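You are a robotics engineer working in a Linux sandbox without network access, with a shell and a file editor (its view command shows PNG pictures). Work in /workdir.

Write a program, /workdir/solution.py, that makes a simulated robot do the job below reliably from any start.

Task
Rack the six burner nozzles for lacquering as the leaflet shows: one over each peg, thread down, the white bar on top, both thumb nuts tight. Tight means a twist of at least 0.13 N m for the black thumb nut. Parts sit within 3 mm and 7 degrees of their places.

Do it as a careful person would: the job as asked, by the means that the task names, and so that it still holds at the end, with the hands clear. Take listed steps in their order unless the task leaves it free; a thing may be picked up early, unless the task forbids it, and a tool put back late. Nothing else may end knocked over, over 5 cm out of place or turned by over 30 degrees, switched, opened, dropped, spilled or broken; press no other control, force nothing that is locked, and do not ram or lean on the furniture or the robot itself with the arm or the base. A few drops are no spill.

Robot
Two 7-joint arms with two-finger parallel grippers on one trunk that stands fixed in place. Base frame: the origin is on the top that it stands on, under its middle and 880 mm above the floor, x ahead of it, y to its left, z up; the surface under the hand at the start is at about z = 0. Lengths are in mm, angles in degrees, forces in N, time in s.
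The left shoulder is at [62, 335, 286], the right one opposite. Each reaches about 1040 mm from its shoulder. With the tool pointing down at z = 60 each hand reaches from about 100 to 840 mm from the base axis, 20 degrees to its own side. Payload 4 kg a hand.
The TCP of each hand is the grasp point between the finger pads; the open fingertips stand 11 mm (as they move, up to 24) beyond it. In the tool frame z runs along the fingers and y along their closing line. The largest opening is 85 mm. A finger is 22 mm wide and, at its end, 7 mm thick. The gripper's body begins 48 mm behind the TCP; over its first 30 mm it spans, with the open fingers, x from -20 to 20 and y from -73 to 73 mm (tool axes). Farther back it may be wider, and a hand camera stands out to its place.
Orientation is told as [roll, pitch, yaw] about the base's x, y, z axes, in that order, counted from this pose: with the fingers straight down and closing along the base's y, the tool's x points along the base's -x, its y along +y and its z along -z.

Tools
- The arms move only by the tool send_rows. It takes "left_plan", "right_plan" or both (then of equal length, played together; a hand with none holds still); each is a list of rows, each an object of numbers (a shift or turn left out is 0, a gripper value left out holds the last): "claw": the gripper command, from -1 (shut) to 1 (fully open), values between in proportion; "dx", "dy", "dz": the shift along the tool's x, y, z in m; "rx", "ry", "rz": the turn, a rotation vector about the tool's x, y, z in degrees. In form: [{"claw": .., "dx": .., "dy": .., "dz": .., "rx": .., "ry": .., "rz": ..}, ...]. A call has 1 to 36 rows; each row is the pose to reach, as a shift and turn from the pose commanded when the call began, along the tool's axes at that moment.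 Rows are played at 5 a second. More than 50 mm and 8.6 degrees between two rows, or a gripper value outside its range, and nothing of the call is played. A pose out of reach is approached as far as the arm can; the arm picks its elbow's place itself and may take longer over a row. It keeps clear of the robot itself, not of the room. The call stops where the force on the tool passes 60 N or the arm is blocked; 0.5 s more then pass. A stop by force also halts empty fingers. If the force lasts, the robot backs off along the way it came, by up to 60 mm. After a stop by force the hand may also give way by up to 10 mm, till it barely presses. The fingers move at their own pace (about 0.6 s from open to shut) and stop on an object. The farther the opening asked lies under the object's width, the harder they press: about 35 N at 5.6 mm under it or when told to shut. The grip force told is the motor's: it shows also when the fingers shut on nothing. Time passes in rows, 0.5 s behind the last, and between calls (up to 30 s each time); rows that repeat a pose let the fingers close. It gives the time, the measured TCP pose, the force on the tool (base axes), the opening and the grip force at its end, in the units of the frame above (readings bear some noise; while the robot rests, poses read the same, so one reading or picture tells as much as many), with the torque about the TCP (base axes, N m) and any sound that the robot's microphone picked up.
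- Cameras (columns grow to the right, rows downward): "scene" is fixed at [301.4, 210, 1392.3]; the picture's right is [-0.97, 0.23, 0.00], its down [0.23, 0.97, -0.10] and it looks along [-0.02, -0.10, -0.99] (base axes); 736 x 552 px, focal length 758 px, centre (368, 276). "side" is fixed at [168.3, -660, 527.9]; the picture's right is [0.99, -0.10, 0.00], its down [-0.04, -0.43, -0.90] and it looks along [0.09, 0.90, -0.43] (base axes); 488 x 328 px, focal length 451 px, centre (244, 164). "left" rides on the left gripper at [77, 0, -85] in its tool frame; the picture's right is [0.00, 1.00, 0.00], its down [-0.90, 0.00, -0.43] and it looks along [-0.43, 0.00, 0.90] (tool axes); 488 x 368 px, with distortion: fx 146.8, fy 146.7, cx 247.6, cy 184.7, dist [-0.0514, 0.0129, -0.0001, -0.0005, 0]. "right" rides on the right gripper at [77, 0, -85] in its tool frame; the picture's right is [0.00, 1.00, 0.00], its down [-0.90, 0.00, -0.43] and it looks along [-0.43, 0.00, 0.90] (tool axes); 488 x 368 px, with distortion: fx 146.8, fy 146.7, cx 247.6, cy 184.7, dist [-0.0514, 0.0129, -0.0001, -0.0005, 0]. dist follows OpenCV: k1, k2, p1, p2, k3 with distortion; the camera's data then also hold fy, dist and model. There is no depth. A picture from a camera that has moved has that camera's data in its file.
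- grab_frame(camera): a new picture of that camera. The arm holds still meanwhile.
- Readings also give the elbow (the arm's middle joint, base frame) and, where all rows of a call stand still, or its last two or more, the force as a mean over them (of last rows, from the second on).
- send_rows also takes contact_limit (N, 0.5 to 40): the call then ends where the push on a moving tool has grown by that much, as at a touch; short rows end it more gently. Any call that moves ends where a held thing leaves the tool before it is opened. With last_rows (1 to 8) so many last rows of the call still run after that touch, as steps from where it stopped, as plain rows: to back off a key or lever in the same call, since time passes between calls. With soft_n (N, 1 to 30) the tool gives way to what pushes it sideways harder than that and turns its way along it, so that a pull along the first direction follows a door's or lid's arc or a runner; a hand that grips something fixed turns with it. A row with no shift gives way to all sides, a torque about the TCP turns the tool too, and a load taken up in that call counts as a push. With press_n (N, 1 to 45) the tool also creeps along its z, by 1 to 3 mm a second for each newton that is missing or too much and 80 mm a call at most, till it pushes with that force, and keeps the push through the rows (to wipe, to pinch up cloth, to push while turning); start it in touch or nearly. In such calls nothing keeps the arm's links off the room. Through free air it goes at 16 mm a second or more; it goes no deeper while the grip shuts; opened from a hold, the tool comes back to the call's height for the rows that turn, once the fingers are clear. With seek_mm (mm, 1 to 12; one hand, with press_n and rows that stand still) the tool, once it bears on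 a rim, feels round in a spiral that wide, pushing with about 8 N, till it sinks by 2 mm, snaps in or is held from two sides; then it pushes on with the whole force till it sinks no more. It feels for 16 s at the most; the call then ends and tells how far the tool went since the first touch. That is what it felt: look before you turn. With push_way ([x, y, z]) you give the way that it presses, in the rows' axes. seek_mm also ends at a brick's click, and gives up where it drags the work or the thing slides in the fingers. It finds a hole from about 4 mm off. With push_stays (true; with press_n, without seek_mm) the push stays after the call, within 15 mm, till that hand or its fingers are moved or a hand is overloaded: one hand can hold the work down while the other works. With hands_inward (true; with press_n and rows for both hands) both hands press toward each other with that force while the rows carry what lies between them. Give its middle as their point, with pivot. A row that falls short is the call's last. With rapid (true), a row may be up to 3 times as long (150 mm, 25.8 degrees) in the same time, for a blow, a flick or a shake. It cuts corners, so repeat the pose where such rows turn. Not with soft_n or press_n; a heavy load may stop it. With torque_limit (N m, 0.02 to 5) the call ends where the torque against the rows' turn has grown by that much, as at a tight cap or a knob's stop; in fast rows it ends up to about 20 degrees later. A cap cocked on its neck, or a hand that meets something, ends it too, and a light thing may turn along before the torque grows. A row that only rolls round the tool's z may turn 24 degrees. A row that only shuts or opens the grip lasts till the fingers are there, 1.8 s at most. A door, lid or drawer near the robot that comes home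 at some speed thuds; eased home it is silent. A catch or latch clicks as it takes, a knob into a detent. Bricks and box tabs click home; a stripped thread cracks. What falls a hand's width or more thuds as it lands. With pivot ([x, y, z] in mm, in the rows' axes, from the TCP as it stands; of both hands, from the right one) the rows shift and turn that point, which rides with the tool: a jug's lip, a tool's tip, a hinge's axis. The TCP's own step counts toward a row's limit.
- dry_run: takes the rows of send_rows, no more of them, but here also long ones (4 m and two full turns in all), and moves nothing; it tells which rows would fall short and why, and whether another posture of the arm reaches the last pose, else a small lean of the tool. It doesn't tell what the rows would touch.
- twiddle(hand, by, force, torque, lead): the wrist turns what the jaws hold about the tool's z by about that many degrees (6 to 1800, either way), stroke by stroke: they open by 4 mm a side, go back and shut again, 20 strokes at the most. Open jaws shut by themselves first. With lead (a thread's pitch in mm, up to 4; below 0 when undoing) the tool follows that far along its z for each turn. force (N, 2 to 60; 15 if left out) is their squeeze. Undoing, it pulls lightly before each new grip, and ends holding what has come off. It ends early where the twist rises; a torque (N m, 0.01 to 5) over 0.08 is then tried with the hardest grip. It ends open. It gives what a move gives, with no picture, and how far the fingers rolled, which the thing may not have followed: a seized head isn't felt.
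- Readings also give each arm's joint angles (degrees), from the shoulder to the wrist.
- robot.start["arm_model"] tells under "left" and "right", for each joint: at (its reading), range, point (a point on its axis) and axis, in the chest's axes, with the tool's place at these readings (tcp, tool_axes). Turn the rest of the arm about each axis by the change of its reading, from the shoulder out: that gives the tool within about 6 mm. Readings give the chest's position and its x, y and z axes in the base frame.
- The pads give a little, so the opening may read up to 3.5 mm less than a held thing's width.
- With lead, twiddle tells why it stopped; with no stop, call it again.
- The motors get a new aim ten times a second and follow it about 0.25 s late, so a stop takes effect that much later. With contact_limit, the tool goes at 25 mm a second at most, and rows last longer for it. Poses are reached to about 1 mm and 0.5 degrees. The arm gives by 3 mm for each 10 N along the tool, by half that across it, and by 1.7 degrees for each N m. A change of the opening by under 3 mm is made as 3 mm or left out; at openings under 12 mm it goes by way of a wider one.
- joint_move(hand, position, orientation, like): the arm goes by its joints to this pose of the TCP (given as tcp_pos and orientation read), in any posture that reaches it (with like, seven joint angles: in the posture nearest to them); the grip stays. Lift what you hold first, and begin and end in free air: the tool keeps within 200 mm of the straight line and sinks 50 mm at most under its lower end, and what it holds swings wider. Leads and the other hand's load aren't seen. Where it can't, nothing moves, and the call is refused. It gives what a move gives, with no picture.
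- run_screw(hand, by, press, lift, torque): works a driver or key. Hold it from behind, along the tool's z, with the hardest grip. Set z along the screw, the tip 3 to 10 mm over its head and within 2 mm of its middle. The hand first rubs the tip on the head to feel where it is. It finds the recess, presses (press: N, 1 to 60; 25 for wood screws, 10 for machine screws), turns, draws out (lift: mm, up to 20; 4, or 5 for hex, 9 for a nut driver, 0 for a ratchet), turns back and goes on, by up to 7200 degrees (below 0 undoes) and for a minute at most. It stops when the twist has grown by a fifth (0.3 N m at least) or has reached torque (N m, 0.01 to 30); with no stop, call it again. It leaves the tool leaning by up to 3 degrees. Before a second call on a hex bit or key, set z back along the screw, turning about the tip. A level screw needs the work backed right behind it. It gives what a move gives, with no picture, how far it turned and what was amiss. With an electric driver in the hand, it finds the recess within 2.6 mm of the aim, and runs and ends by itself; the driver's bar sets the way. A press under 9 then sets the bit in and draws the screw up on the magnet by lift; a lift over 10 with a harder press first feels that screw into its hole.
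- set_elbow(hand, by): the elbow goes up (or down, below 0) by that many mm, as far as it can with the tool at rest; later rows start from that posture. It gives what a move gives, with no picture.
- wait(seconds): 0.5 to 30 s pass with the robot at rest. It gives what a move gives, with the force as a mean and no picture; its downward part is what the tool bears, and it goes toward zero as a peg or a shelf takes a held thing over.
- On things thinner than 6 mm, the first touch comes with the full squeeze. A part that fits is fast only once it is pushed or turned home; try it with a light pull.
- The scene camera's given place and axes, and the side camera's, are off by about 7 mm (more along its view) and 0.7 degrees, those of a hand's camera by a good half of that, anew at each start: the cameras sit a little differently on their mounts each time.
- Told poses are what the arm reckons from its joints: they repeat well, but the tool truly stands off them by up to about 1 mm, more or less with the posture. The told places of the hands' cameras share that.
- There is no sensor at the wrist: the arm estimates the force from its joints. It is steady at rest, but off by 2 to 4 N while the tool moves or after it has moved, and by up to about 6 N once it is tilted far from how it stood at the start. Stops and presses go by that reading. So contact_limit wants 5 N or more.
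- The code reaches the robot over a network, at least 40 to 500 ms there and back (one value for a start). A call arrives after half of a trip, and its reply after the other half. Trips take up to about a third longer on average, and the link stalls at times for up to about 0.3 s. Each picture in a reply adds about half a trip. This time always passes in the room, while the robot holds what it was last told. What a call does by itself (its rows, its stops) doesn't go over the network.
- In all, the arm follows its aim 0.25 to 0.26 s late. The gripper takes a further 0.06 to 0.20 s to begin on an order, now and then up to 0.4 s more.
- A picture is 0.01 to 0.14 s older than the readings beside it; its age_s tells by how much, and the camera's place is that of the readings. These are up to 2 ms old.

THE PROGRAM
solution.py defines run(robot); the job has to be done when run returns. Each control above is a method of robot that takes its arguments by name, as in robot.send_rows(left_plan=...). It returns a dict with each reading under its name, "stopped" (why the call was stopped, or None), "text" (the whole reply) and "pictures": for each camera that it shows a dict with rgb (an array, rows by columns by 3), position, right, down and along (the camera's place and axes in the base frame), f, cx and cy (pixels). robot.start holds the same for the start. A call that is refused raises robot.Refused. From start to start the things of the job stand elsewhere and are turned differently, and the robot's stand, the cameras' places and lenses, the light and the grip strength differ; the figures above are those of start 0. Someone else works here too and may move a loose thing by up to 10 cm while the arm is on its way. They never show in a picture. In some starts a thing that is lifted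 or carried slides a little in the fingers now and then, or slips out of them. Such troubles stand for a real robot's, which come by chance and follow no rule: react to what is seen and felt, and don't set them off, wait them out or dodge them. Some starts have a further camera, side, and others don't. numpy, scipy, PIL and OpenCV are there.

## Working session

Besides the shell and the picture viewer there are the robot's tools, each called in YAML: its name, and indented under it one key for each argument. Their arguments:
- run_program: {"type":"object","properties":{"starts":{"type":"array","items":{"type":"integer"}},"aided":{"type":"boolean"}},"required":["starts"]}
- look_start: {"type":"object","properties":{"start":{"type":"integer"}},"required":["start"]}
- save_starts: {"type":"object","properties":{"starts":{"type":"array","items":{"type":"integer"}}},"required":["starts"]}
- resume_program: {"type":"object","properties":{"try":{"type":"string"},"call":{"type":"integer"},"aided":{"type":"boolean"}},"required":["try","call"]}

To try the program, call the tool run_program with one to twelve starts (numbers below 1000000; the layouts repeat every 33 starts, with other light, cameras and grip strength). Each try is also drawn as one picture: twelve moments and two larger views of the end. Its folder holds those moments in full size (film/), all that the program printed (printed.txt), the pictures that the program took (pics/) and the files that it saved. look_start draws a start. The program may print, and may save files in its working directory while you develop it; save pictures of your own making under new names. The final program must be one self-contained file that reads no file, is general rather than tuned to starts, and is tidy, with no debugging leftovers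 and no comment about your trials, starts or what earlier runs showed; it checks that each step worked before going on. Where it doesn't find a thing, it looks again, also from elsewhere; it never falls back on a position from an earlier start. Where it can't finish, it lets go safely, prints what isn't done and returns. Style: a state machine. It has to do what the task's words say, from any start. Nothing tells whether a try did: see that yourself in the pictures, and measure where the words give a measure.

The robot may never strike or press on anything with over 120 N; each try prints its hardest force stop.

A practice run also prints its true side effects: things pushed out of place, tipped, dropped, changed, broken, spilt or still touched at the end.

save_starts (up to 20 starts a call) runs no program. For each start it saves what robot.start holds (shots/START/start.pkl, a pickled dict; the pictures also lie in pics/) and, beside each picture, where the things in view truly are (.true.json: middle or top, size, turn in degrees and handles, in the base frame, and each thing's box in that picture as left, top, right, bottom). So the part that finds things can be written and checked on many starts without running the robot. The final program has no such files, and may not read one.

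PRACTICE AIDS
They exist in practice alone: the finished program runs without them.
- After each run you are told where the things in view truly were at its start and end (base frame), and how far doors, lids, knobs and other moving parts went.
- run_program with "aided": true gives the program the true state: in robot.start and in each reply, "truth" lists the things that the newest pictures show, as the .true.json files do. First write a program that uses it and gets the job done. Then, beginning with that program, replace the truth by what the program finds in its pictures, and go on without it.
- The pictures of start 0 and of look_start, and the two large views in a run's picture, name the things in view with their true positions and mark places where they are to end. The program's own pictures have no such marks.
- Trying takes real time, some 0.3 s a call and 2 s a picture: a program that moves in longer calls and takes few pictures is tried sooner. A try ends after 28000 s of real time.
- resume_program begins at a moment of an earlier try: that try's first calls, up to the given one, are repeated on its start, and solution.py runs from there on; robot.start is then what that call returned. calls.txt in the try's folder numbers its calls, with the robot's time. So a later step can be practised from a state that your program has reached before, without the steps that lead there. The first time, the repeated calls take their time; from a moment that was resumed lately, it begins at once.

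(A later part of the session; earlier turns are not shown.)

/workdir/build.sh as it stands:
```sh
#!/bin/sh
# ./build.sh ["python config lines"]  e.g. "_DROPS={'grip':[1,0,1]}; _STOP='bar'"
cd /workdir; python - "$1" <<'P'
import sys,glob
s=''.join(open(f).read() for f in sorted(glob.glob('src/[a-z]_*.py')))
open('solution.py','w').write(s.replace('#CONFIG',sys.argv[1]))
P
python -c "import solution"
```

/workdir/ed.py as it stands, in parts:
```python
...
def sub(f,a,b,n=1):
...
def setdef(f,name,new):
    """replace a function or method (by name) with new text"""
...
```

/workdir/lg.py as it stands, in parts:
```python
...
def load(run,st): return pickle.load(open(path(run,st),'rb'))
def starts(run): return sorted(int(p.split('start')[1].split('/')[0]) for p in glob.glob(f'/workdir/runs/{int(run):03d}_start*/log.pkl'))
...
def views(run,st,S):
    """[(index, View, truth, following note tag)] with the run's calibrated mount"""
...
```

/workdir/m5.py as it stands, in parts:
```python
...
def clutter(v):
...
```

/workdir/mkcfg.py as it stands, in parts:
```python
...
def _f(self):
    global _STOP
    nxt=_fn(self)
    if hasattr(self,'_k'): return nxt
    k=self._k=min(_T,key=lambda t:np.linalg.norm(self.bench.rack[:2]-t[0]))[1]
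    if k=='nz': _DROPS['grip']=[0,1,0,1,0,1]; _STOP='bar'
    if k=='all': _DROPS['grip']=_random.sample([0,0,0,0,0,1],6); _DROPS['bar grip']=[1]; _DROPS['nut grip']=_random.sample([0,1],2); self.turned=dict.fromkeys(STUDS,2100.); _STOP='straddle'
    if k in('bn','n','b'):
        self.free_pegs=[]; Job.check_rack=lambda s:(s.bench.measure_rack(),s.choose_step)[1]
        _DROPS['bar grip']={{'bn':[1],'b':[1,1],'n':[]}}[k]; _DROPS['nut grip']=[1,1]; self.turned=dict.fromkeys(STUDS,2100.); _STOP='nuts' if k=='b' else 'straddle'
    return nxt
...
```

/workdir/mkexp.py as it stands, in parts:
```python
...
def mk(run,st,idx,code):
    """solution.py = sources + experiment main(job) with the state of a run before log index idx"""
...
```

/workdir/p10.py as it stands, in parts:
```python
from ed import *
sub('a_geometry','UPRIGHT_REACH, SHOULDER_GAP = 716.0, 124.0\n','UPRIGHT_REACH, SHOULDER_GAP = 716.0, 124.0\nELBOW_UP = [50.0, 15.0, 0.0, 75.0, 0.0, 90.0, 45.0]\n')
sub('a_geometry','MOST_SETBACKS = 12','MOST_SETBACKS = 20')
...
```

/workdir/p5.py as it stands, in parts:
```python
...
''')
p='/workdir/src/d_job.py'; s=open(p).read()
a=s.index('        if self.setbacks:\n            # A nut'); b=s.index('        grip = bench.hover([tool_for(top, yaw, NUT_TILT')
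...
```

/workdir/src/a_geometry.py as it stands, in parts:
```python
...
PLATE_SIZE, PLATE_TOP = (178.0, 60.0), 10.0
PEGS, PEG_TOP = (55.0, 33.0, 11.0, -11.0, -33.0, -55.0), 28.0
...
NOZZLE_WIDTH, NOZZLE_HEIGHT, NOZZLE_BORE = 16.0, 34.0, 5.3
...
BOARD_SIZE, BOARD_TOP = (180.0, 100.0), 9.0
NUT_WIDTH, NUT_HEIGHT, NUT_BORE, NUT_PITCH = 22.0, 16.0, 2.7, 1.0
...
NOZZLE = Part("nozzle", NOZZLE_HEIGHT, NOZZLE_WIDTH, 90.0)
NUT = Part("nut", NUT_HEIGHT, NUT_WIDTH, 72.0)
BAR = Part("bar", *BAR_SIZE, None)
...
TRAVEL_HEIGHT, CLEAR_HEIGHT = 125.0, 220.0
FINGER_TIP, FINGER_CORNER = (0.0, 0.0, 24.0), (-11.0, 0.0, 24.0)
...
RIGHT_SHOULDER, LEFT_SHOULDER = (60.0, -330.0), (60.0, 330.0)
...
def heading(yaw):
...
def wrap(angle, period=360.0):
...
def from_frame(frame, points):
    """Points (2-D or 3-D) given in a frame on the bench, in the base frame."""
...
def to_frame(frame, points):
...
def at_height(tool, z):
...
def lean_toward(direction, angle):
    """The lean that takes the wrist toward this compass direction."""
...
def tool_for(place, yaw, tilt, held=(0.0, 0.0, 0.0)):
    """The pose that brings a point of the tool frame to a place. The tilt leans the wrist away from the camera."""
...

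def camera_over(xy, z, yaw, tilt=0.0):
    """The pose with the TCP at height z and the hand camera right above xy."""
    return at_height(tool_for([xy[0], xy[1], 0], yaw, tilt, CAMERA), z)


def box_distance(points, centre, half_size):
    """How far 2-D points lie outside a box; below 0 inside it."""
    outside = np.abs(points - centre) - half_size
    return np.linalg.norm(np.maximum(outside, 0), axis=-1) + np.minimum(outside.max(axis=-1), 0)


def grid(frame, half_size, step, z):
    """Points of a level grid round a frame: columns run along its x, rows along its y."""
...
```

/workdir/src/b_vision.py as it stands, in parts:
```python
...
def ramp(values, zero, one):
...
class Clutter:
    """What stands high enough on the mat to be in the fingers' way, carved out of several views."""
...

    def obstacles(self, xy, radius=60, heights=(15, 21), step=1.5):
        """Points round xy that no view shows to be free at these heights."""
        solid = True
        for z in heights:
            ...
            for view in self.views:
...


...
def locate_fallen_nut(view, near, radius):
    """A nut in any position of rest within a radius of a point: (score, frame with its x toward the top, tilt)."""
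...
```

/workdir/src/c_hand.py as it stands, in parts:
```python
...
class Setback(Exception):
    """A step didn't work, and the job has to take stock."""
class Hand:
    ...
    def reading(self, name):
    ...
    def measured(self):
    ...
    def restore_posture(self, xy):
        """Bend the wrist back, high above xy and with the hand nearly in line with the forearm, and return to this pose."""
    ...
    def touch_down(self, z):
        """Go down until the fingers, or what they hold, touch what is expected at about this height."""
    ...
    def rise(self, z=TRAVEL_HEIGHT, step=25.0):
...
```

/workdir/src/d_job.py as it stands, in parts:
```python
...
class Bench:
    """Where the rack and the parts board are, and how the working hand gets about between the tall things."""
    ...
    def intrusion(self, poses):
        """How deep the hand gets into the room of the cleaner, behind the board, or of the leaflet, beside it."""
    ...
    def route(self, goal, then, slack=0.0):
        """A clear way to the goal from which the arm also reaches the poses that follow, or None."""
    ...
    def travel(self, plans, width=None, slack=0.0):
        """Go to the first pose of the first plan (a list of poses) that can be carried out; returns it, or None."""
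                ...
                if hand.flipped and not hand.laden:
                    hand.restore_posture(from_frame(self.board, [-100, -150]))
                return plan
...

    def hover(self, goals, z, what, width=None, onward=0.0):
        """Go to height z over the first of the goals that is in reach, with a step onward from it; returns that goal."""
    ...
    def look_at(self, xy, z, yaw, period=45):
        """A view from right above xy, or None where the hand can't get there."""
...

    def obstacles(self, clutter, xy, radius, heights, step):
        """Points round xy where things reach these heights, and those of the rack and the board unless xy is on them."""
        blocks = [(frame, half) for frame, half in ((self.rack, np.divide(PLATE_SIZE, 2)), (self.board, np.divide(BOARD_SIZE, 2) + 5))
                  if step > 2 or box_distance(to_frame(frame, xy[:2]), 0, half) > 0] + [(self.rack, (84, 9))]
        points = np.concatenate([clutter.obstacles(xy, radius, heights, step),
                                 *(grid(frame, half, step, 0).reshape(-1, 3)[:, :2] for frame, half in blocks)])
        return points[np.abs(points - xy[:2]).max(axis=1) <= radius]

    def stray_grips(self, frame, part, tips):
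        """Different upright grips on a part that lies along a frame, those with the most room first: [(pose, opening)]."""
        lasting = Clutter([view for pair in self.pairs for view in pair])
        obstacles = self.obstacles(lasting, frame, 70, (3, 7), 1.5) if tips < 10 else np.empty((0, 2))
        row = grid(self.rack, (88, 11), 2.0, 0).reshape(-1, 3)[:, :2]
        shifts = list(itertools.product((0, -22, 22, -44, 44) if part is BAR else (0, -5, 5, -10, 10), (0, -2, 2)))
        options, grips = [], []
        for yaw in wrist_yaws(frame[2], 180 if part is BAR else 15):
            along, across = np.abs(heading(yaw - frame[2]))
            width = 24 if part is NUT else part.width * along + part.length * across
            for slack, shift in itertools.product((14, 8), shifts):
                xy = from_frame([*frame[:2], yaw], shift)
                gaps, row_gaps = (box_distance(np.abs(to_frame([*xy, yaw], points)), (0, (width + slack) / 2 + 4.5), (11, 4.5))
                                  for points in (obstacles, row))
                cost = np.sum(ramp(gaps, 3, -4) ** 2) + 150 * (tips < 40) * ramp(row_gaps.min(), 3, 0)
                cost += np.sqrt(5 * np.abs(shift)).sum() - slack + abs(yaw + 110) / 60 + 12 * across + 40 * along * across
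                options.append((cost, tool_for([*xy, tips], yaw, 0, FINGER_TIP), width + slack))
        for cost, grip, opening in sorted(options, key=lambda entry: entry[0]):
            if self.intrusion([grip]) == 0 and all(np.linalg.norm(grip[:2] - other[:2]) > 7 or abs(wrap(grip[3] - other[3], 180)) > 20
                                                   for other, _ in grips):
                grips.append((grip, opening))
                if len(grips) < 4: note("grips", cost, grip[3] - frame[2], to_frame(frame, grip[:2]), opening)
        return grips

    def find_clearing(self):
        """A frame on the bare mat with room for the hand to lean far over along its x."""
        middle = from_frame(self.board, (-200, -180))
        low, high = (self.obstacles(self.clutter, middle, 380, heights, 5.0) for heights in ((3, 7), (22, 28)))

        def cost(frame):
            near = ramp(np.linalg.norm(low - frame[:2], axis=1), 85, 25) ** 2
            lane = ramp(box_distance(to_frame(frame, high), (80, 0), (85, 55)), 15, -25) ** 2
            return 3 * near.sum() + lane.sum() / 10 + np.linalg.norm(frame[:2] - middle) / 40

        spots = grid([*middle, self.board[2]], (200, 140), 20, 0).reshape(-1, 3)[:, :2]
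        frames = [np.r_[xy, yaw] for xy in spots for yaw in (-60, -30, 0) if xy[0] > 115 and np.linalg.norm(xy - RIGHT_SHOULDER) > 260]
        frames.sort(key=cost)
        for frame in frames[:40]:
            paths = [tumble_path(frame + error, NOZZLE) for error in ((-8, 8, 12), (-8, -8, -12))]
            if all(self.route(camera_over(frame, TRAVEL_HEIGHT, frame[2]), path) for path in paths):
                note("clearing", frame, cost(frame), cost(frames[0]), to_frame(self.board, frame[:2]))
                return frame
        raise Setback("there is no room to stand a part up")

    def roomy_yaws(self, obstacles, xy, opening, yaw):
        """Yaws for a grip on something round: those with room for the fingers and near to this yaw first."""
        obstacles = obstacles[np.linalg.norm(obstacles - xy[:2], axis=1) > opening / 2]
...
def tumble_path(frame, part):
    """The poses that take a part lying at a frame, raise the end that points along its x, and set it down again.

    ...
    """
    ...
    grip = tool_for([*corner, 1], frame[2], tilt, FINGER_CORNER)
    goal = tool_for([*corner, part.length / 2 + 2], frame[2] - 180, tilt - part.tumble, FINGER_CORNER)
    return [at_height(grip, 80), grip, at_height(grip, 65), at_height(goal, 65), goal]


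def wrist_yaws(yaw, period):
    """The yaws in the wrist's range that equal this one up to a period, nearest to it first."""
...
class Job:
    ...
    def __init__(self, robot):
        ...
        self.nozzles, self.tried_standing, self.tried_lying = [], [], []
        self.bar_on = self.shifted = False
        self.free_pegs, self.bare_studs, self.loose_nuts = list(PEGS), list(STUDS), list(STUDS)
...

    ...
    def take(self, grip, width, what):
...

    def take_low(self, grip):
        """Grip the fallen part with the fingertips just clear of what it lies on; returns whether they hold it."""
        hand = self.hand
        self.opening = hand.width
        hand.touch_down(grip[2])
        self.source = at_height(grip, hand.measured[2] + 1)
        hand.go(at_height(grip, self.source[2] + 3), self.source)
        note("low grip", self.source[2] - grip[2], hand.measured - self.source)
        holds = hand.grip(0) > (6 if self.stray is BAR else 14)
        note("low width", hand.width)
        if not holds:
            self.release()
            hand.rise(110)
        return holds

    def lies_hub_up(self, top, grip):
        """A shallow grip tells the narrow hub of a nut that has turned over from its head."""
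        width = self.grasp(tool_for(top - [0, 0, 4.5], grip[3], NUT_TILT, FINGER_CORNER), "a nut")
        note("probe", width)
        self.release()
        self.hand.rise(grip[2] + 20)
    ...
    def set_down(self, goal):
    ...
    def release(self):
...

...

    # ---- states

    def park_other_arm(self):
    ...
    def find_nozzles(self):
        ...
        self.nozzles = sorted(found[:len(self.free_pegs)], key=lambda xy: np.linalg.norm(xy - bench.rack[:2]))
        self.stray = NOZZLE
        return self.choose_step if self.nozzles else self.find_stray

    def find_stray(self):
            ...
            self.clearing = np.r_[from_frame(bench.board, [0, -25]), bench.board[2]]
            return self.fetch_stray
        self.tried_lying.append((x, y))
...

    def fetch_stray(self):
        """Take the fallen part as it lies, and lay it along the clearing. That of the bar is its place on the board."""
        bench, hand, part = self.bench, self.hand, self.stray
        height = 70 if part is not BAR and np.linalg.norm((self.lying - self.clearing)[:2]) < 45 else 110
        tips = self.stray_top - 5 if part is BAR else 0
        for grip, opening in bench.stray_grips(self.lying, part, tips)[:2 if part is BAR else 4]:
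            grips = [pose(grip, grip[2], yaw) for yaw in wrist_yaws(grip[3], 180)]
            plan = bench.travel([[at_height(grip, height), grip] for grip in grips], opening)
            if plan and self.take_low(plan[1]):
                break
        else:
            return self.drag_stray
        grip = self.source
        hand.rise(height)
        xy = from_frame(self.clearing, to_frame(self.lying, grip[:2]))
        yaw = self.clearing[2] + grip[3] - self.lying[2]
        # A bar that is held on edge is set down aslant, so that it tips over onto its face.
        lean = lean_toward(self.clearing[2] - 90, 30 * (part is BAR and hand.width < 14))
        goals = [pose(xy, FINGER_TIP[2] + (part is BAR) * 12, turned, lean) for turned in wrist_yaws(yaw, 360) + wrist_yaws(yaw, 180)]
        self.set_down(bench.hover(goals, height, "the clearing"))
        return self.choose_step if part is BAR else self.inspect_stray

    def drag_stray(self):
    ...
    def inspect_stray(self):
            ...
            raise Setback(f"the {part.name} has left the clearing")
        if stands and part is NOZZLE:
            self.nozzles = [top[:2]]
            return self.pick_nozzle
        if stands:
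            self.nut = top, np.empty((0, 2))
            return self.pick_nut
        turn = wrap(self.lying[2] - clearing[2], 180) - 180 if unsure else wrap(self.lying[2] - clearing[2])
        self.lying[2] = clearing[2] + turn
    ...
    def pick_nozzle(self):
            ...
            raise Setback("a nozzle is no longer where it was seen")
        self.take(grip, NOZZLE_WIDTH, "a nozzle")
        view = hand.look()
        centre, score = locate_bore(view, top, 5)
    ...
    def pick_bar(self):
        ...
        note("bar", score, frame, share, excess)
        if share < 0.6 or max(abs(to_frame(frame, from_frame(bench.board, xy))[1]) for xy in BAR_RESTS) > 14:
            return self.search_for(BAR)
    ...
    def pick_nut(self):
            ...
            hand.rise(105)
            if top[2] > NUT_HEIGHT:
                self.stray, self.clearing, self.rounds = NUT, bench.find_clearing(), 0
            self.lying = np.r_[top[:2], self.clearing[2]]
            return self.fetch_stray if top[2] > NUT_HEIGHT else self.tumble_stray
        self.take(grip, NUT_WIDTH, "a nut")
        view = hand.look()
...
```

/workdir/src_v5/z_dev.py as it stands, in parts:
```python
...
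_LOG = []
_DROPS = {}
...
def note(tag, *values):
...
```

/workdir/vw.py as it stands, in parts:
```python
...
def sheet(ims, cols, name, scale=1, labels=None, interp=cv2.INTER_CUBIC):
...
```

```bash
cd /workdir && cat > p11.py <<'E'
from ed import *
sub('d_job','if share < 0.6 or max(','if share < 0.85 or max(')
setdef('d_job','obstacles','''
    def obstacles(self, clutter, xy, radius, heights, step):
        """Points round xy where things reach these heights, with those of the rack and the parts board."""
        blocks = [(self.rack, (88, 11)), (self.board, np.divide(BOARD_SIZE, 2) + 5)]
        blocks += [(self.rack, np.divide(PLATE_SIZE, 2))] * (heights[0] < PLATE_TOP)
        points = [grid(frame, half, step, 0).reshape(-1, 3)[:, :2] for frame, half in blocks
                  if box_distance(to_frame(frame, xy[:2]), 0, half) > 0]
        points = np.concatenate([clutter.obstacles(xy, radius, heights, step), *points])
        return points[np.abs(points - xy[:2]).max(axis=1) <= radius]
''')
setdef('d_job','find_clearing','''
    def find_clearing(self):
        """A frame on the bare mat with room for the hand to lean far over along its x, away from the shoulder."""
        middle = from_frame(self.board, (-230, -180))
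        low, high = (self.obstacles(self.clutter, middle, 400, heights, 5.0) for heights in ((3, 7), (22, 28)))

        def cost(frame):
            near = ramp(np.linalg.norm(low - frame[:2], axis=1), 80, 25) ** 2
            lane = ramp(box_distance(to_frame(frame, high), (100, 0), (85, 50)), 20, -10) ** 2
            wrist = np.linalg.norm(from_frame(frame, [230, 0]) - RIGHT_SHOULDER)
            return 2 * near.sum() + lane.sum() + max(460 - wrist, 0) / 4 + np.linalg.norm(frame[:2] - middle) / 40

        spots = grid([*middle, self.board[2]], (210, 210), 15, 0).reshape(-1, 3)[:, :2]
        spots = [xy for xy in spots if xy[0] > 110 and np.linalg.norm(xy - RIGHT_SHOULDER) > 260]
        frames = sorted((np.r_[xy, yaw] for xy in spots for yaw in (-30, -5, 20, 45, -285, -270)), key=cost)
        for frame in frames[:80]:
            paths = [tumble_path(frame + error, NOZZLE) for error in ((-8, 8, 10), (-8, -8, -10))]
            if all(self.route(camera_over(frame, TRAVEL_HEIGHT, frame[2]), path) for path in paths):
                note("clearing", frame, cost(frame), cost(frames[0]), to_frame(self.board, frame[:2]))
                return frame
        raise Setback("there is no room to stand a part up")
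''')
sub('d_job','frame[2] - 180, tilt - part.tumble','frame[2] + (180 if frame[2] < -120 else -180), tilt - part.tumble')
sub('d_job','at_height(grip, 65), at_height(goal, 65), goal]','at_height(grip, 80), at_height(goal, 80), goal]')
E
python p11.py; ./build.sh; cat > e10.py <<'E'
import lg,solution as S,numpy as np,vw,cv2,sys,time
from multiprocessing import Pool
def go(a):
    run,st=a; L=lg.load(run,st); V=lg.views(run,st,S)
    i0=next(i for i,e in enumerate(L) if e.get('tag')=='board'); f0=max(i for i,e in enumerate(L[:i0]) if e.get('tag')=='find board')
    b=S.Bench(None); b.clutter=S.Clutter([v for v in V if f0<v.i<i0]); b.board=L[i0]['values'][0]; b.rack=[e for e in L[:i0] if e.get('tag')=='rack'][-1]['values'][0]
    b.route=lambda g,p:b.intrusion([g,*p])==0
    t=time.time(); f=b.find_clearing(); t=time.time()-t; c=S._LOG[-1]['values'][1]
    mid=S.from_frame(b.board,(-230,-180)); im=np.full((300,260,3),40,np.uint8); px=lambda p:(int(p[0]/2+10),int(160-p[1]/2))
    for h,col in(((3,7),(90,90,200)),((22,28),(230,90,60))):
        for p in b.obstacles(b.clutter,mid,400,h,5.): cv2.circle(im,px(p),1,col,-1)
    cv2.polylines(im,[np.array([px(p) for p in S.from_frame(f,[(15,50),(185,50),(185,-50),(15,-50)])])],True,(0,255,0)); cv2.circle(im,px(f),10,(255,255,255)); cv2.circle(im,px((0,0)),3,(255,255,0))
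    return im,'%d %d,%d,%d c%d %.1fs'%(st,*f,c,t)
A={s:(r,s) for r in (27,28,29,30) for s in lg.starts(r)}
with Pool(2) as P: R=P.map(go,list(A.values())[:24])
vw.sheet([r[0] for r in R],6,'a',1,[r[1] for r in R])
E
python e10.py
```

```text
(no output)
```

View /workdir/v/a.png

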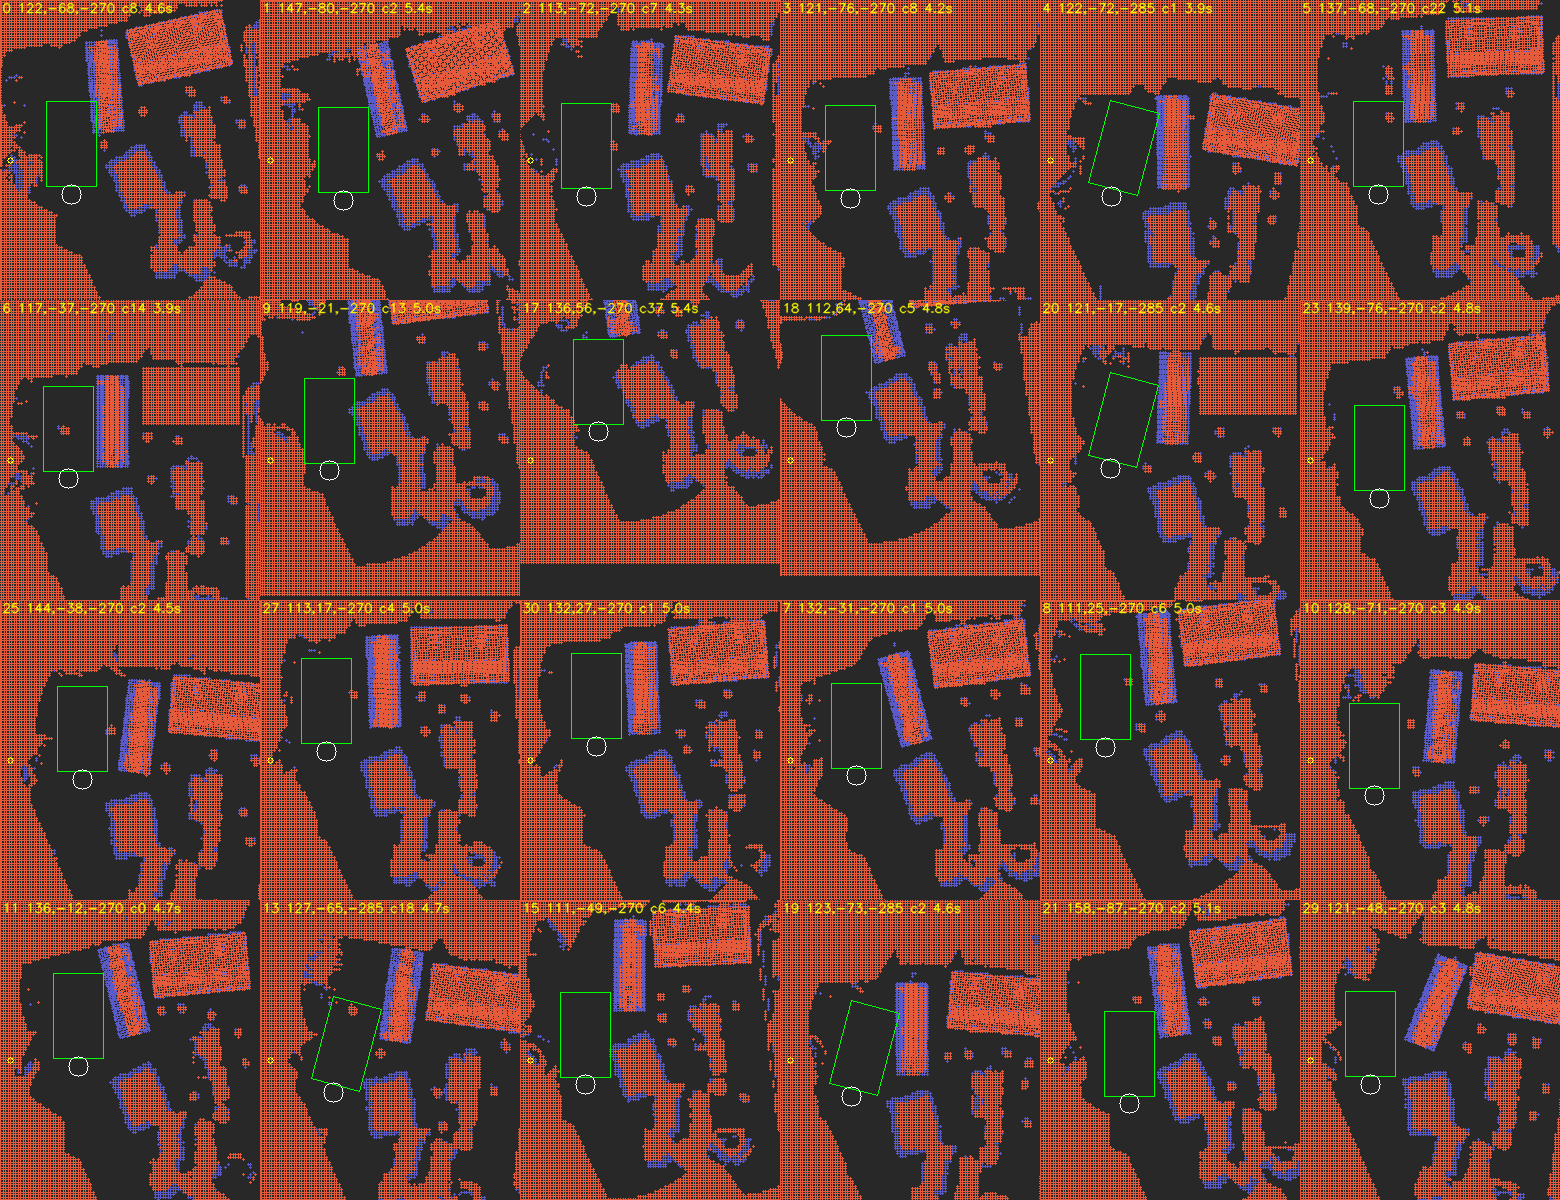

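```bash
cd /workdir && cat > p12.py <<'E'
from ed import *
sub('d_job','(-30, -5, 20, 45, -285, -270)','(-30, -5, 20, 45, -282, -270, -258)')
setdef('d_job','stray_grips','''
    def stray_grips(self, frame, part, tips):
        """Different grips on a part that lies along a frame, those with the most room first: [(frame, opening)]."""
        lasting = Clutter([view for pair in self.pairs for view in pair])
        obstacles = self.obstacles(lasting, frame, 70, (3, 7), 1.5) if tips < 10 else np.empty((0, 2))
        row = grid(self.rack, (88, 11), 2.0, 0).reshape(-1, 3)[:, :2]
        shifts = list(itertools.product((0, -22, 22, -44, 44) if part is BAR else (0, -5, 5, -10, 10), (0, -2, 2)))
        options, grips = [], []
        for yaw in wrist_yaws(frame[2], 180 if part is BAR else 15):
            along, across = np.abs(heading(yaw - frame[2]))
            width = 24 if part is NUT else part.width * along + part.length * across
            for slack, shift in itertools.product((14, 8), shifts):
                grip = np.r_[from_frame([*frame[:2], yaw], shift), yaw]
                gaps, row_gaps = (box_distance(np.abs(to_frame(grip, points)), (0, (width + slack) / 2 + 4.5), (11, 4.5))
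                                  for points in (obstacles, row))
                cost = np.sum(ramp(gaps, 3, -4) ** 2) + 150 * (tips < 40) * ramp(row_gaps.min(), 3, 0)
                cost += np.sqrt(5 * np.abs(shift)).sum() - slack + abs(yaw + 110) / 60 + 12 * across + 40 * along * across
                options.append((cost, grip, width + slack))
        for _, grip, opening in sorted(options, key=lambda entry: entry[0]):
            if all(np.linalg.norm(grip[:2] - other[:2]) > 7 or abs(wrap(grip[2] - other[2], 180)) > 20 for other, _ in grips):
                grips.append((grip, opening))
        return grips
''')
sub('a_geometry','''def camera_over(''','''def tips_on(frame, z, tilt):
    """The pose with the fingertips in the middle of a frame and their lower corner at height z."""
    return tool_for([*frame[:2], z - FINGER_CORNER[0] * heading(tilt)[1]], frame[2], tilt, FINGER_TIP)


def camera_over(''')
setdef('d_job','take_low','''
    def take_low(self, grip):
        """Grip the fallen part with the fingertips just clear of what it lies on; returns whether they hold it."""
        hand = self.hand
        self.opening = hand.width
        hand.touch_down(grip[2])
        self.source = at_height(grip, hand.measured[2] + 1)
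        hand.go(at_height(grip, self.source[2] + 3), self.source)
        note("low grip", self.source[2] - grip[2], hand.measured - self.source)
        width = hand.grip(0)
        note("low width", hand.width)
        if width > (6 if self.stray is BAR else 14):
            return True
        other_thing = width > 6 and self.stray is NOZZLE and self.source[2] < grip[2] + 3
        self.release()
        hand.rise(110)
        if other_thing:
            raise Setback("what lies there is too thin for a nozzle")
        return False
''')
setdef('d_job','fetch_stray','''
    def fetch_stray(self):
        """Take the fallen part as it lies, and lay it along the clearing. That of the bar is its place on the board."""
        bench, hand, part = self.bench, self.hand, self.stray
        height = 70 if part is not BAR and np.linalg.norm((self.lying - self.clearing)[:2]) < 45 else 110
        tips = self.stray_top - 5 if part is BAR else 0
        for frame, opening in bench.stray_grips(self.lying, part, tips)[:2 if part is BAR else 4]:
            grips = [tips_on([*frame[:2], yaw], tips, tilt) for tilt in (0, 15, 30) for yaw in wrist_yaws(frame[2], 180)]
            plan = bench.travel([[at_height(grip, height), grip] for grip in grips], opening)
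            if plan and self.take_low(plan[1]):
                break
        else:
            return self.drag_stray
        hand.rise(height)
        xy = from_frame(self.clearing, to_frame(self.lying, frame[:2]))
        yaw = self.clearing[2] + self.source[3] - self.lying[2]
        # A bar that is held on edge is set down aslant, so that it tips over onto its face.
        aslant = np.r_[0, 0, 0, 0, lean_toward(self.clearing[2] - 90, 30 * (part is BAR and hand.width < 14))]
        goals = [tips_on([*xy, turned], 12 * (part is BAR), self.tilt) + aslant for turned in wrist_yaws(yaw, 360) + wrist_yaws(yaw, 180)]
        self.set_down(bench.hover(goals, height, "the clearing"))
        return self.choose_step if part is BAR else self.inspect_stray
''')
E
python p12.py; grep -n "rounds\|tried_standing" src/d_job.py
```

```text
246:        self.nozzles, self.tried_standing, self.tried_lying = [], [], []
252:        self.stray_top = self.rounds = self.setbacks = 0
417:                 and score > 0.9 + 0.1 * sum(np.linalg.norm(xy - other) < 5 for other in self.tried_standing)]
439:        self.lying, self.rounds = np.array([x, y, yaw]), 0
489:        self.rounds += 1
490:        if view is None or self.rounds > 10:
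495:            present, stands, unsure = score > 0.3, bore > 1.15, contrast < 0.2 and self.rounds < 4
546:        self.tried_standing.append(xy)
635:                self.stray, self.clearing, self.rounds = NUT, bench.find_clearing(), 0
```

```bash
cd /workdir && cat > p13.py <<'E'
from ed import *
sub('d_job','self.nozzles, self.tried_standing, self.tried_lying = [], [], []','self.nozzles, self.thread_down, self.tried_standing, self.tried_lying = [], [], [], []')
sub('d_job','self.bar_on = self.shifted = False','self.bar_on = self.shifted = self.ends_seen = False')
sub('d_job','self.stray_top = self.rounds = self.setbacks = 0','self.stray_top = self.rounds = self.nozzles_taken = self.setbacks = 0')
sub('d_job','''    # ---- states
''','''    def recover(self, part, frame):
        """Begin to put right a part that has fallen and lies along this frame."""
        board = self.bench.board
        self.stray, self.lying, self.rounds, self.ends_seen = part, np.array(frame), 0, False
        self.clearing = np.r_[from_frame(board, [0, -25]), board[2]] if part is BAR else self.bench.find_clearing()
        return self.fetch_stray

    # ---- states
''')
sub('d_job','''        self.stray = NOZZLE
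''','''        if self.nozzles_taken + len(self.free_pegs) <= len(PEGS):
            self.thread_down += self.nozzles
        self.stray = NOZZLE
''')
sub('d_job','sum(np.linalg.norm(xy - other) < 5 for other in self.tried_standing)','count_near(xy, self.tried_standing)')
sub('a_geometry','''def box_distance(''','''def count_near(xy, places):
    return sum(np.linalg.norm(xy - place) < 5 for place in places)


def box_distance(''')
s=open('/workdir/src/d_job.py').read()
a=s.index('        self.lying, self.rounds = np.array([x, y, yaw]), 0\n'); b=s.index('    def fetch_stray')
s=s[:a]+'''        frame = np.array([x, y, yaw])
        self.tried_lying += [(x, y)] * (part is not BAR)
        view = bench.look_at(frame, 110, -90) if part is NUT else None
        if view:
            score, frame, _ = locate_fallen_nut(view, frame, 10)
            note("stray close", score, frame, _)
            if score < 6.5:
                return self.find_stray
        return self.recover(part, frame)

'''+s[b:]
open('/workdir/src/d_job.py','w').write(s)
sub('d_job','''        if stands and part is NOZZLE:
            self.nozzles = [top[:2]]
            return self.pick_nozzle
        if stands:
            self.nut = top, np.empty((0, 2))
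            return self.pick_nut
        turn =''','''        if stands and part is NUT:
            self.nut = top, np.empty((0, 2))
            return self.pick_nut
        if stands and self.ends_seen:
            self.nozzles = [top[:2]]
            self.thread_down.append(top[:2])
            self.hand.rise(105)
            return self.check_rack
        self.ends_seen = not stands
        if stands:
            self.lying = np.r_[top[:2], clearing[2]]
            return self.tumble_stray
        turn =''')
sub('d_job','''        self.take(grip, NOZZLE_WIDTH, "a nozzle")
''','''        # A nozzle that fell may have landed on its head, so it is laid down to show its thread.
        if not count_near(xy, self.thread_down):
            return self.recover(NOZZLE, [*xy, grip[3]])
        self.take(grip, NOZZLE_WIDTH, "a nozzle")
        self.nozzles_taken += 1
''')
sub('d_job','''            if top[2] > NUT_HEIGHT:
                self.stray, self.clearing, self.rounds = NUT, bench.find_clearing(), 0
            self.lying = np.r_[top[:2], self.clearing[2]]
            return self.fetch_stray if top[2] > NUT_HEIGHT else self.tumble_stray
''','''            if top[2] > NUT_HEIGHT:
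                return self.recover(NUT, [*top[:2], grip[3]])
            self.lying = np.r_[top[:2], self.clearing[2]]
            return self.tumble_stray
''')
E
python p13.py
python - <<'E'
s=open('/workdir/mkcfg.py').read()
s=s.replace("    if k=='all':","    if k=='dbt': _DROPS['grip']=[0,1,0,1]; _STOP='bar'; self.thread_down.pop(0)\n    if k=='all':")
open('/workdir/mkcfg.py','w').write(s)
from mkexp import mk
mk(30,4,692,'''
def main(job,h):
    print(h.reading("joint angles"))
    h.restore_posture(job.bench.board[:2]); print(h.reading("joint angles"),h.measured.round(),h.reply['clock'])
''')
import lg
print(sum(e['call']!='note' for e in lg.load(30,11)[:472]))
from ed import *
sub('d_job','hand.restore_posture(from_frame(self.board, [-100, -150]))','hand.restore_posture(self.board[:2])')
E
```

```text
call 541
369
```

resume_program:
  try: "030_start4"
  call: 541
  aided: true

```text
start 4: the program ran to its end; ended at 523 s after 6 calls; force stops 0; side effects: none; picture: runs/033_start4/film.png
truly, at the start (base frame, mm): steel lacquering rack middle [246.0, 36.0, 33.0], turned -89.0 degrees; burner nozzle middle [373.0, -18.0, 17.0], turned 22.0 degrees; burner nozzle middle [457.0, -38.0, 17.0], turned 152.0 degrees; burner nozzle middle [450.0, -72.0, 17.0], turned -87.0 degrees; burner nozzle middle [324.0, -129.0, 17.0], turned -96.0 degrees; burner nozzle middle [330.0, -168.0, 17.0], turned -100.0 degrees; burner nozzle middle [444.0, -120.0, 17.0], turned -105.0 degrees; white keeper bar middle [406.0, 37.0, 23.0], turned -10.0 degrees; black thumb nut middle [370.0, 97.0, 17.0], turned 80.0 degrees; black thumb nut middle [459.0, 81.0, 17.0], turned 80.0 degrees; cleaner lid middle [476.0, 279.0, 223.0], turned -100.0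 degrees; 17 mm spanner middle [672.0, -164.0, 408.0], turned 157.0 degrees; 19 mm spanner middle [634.0, -390.0, 399.0], turned 158.0 degrees; nozzle rack leaflet middle [599.0, -125.0, 115.0], turned -102.0 degrees; ultrasonic cleaner middle [476.0, 279.0, 105.0], turned -100.0 degrees; air chamber middle [385.0, -226.0, 21.0], turned -133.0 degrees
truly, at the end (base frame, mm): steel lacquering rack middle [246.0, 36.0, 33.0], turned -89.0 degrees; burner nozzle middle [247.0, -19.0, 28.0], turned 22.0 degrees; burner nozzle middle [246.0, 47.0, 28.0], turned 152.0 degrees; burner nozzle middle [245.0, 69.0, 28.0], turned -87.0 degrees; burner nozzle middle [247.0, 4.0, 28.0], turned -156.0 degrees; burner nozzle middle [246.0, 25.0, 28.0], turned -99.0 degrees; burner nozzle middle [245.0, 91.0, 28.0], turned 85.0 degrees; white keeper bar middle [246.0, 36.0, 49.0], turned 91.0 degrees; black thumb nut middle [247.0, -42.0, 66.0], turned 122.0 degrees; black thumb nut middle [470.0, 86.0, 17.0], turned 81.0 degrees; threaded pipe nipple middle [251.0, -94.0, 6.0], turned -82.0 degrees; threaded pipe nipple middle [257.0, -109.0, 6.0], turned -90.0 degrees; threaded pipe nipple middle [207.0, -104.0, 6.0], turned -86.0 degrees; threaded pipe nipple middle [259.0, -122.0, 6.0], turned -90.0 degrees; threaded pipe nipple middle [210.0, -116.0, 6.0], turned -86.0 degrees; threaded pipe nipple middle [258.0, -135.0, 6.0], turned -90.0 degrees
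truly, parts that move: cleaner timer turns from 0 (shut) to 270 (open) degrees: 0 at the start, 0 to 0 on the way, 0 at the end
[  83.3   22.6   34.6  121.8  160.2  -40.9 -124.6]
[ 49.   21.1  -9.7 120.7   4.9  38.2  29.1] [247. -40. 124. -89.   1.   0.] 523.1
```

```bash
cd /workdir && python - <<'E'
from mkexp import mk
mk(30,11,472,'''
def main(job,h):
    print(h.reading("joint angles"))
    h.restore_posture(job.bench.board[:2]); print(h.reading("joint angles"),h.measured.round(),h.reply['clock'])
''')
E
```

```text
call 369
```

resume_program:
  try: "030_start11"
  call: 369
  aided: true

```text
start 11: the program ran to its end; ended at 348 s after 6 calls; force stops 0; side effects: none; picture: runs/034_start11/film.png
truly, at the start (base frame, mm): steel lacquering rack middle [227.0, 139.0, 33.0], turned -76.0 degrees; burner nozzle middle [403.0, 90.0, 17.0], turned -80.0 degrees; burner nozzle middle [470.0, -6.0, 17.0], turned -63.0 degrees; burner nozzle middle [302.0, 98.0, 17.0], turned 135.0 degrees; burner nozzle middle [344.0, 102.0, 17.0], turned 128.0 degrees; burner nozzle middle [367.0, -74.0, 17.0], turned -23.0 degrees; burner nozzle middle [457.0, 54.0, 17.0], turned -127.0 degrees; white keeper bar middle [381.0, 166.0, 23.0], turned 6.0 degrees; black thumb nut middle [331.0, 214.0, 17.0], turned 96.0 degrees; black thumb nut middle [421.0, 223.0, 17.0], turned 96.0 degrees; cleaner lid middle [381.0, 402.0, 223.0], turned -84.0 degrees; ultrasonic cleaner middle [381.0, 402.0, 105.0], turned -84.0 degrees; lid middle [341.0, 604.0, 164.0], turned -84.0 degrees; ultrasonic cleaner plug middle [674.0, 471.0, 170.0], turned -84.0 degrees; air chamber middle [417.0, -30.0, 21.0], turned 8.0 degrees; air chamber middle [423.0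, -66.0, 21.0], turned -29.0 degrees
truly, at the end (base frame, mm): steel lacquering rack middle [227.0, 139.0, 33.0], turned -76.0 degrees; burner nozzle middle [235.0, 107.0, 28.0], turned -80.0 degrees; burner nozzle middle [471.0, -16.0, 8.0], turned -156.0 degrees; burner nozzle middle [241.0, 86.0, 28.0], turned 135.0 degrees; burner nozzle middle [124.0, 99.0, 17.0], turned 39.0 degrees; burner nozzle middle [230.0, 129.0, 28.0], turned -23.0 degrees; burner nozzle middle [483.0, 38.0, 8.0], turned 5.0 degrees; white keeper bar middle [381.0, 166.0, 23.0], turned 6.0 degrees; black thumb nut middle [331.0, 214.0, 17.0], turned 96.0 degrees; black thumb nut middle [421.0, 223.0, 17.0], turned 96.0 degrees; threaded pipe nipple middle [222.0, -38.0, 6.0], turned -71.0 degrees; threaded pipe nipple middle [228.0, -50.0, 6.0], turned -71.0 degrees; threaded pipe nipple middle [261.0, -18.0, 6.0], turned -67.0 degrees; threaded pipe nipple middle [235.0, -61.0, 6.0], turned -71.0 degrees; threaded pipe nipple middle [271.0, -30.0, 6.0], turned -75.0 degrees; threaded pipe nipple middle [239.0, -74.0, 6.0], turned -75.0 degrees
truly, parts that move: cleaner timer turns from 0 (shut) to 270 (open) degrees: 0 at the start, 0 to 0 on the way, 0 at the end
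[  29.5   66.5  -82.9  115.  -109.1  -74.3  159.4]
[ 72.8  31.5  -2.1 116.3   1.9  32.3  43.5] [163.  42.  69. -60.  -0.   0.] 348.0
```

```bash
cd /workdir; python mkcfg.py "nz:7,11,28,17 dbt:3,6 all:9,18,13,27" >/dev/null
```

```text
(no output)
```

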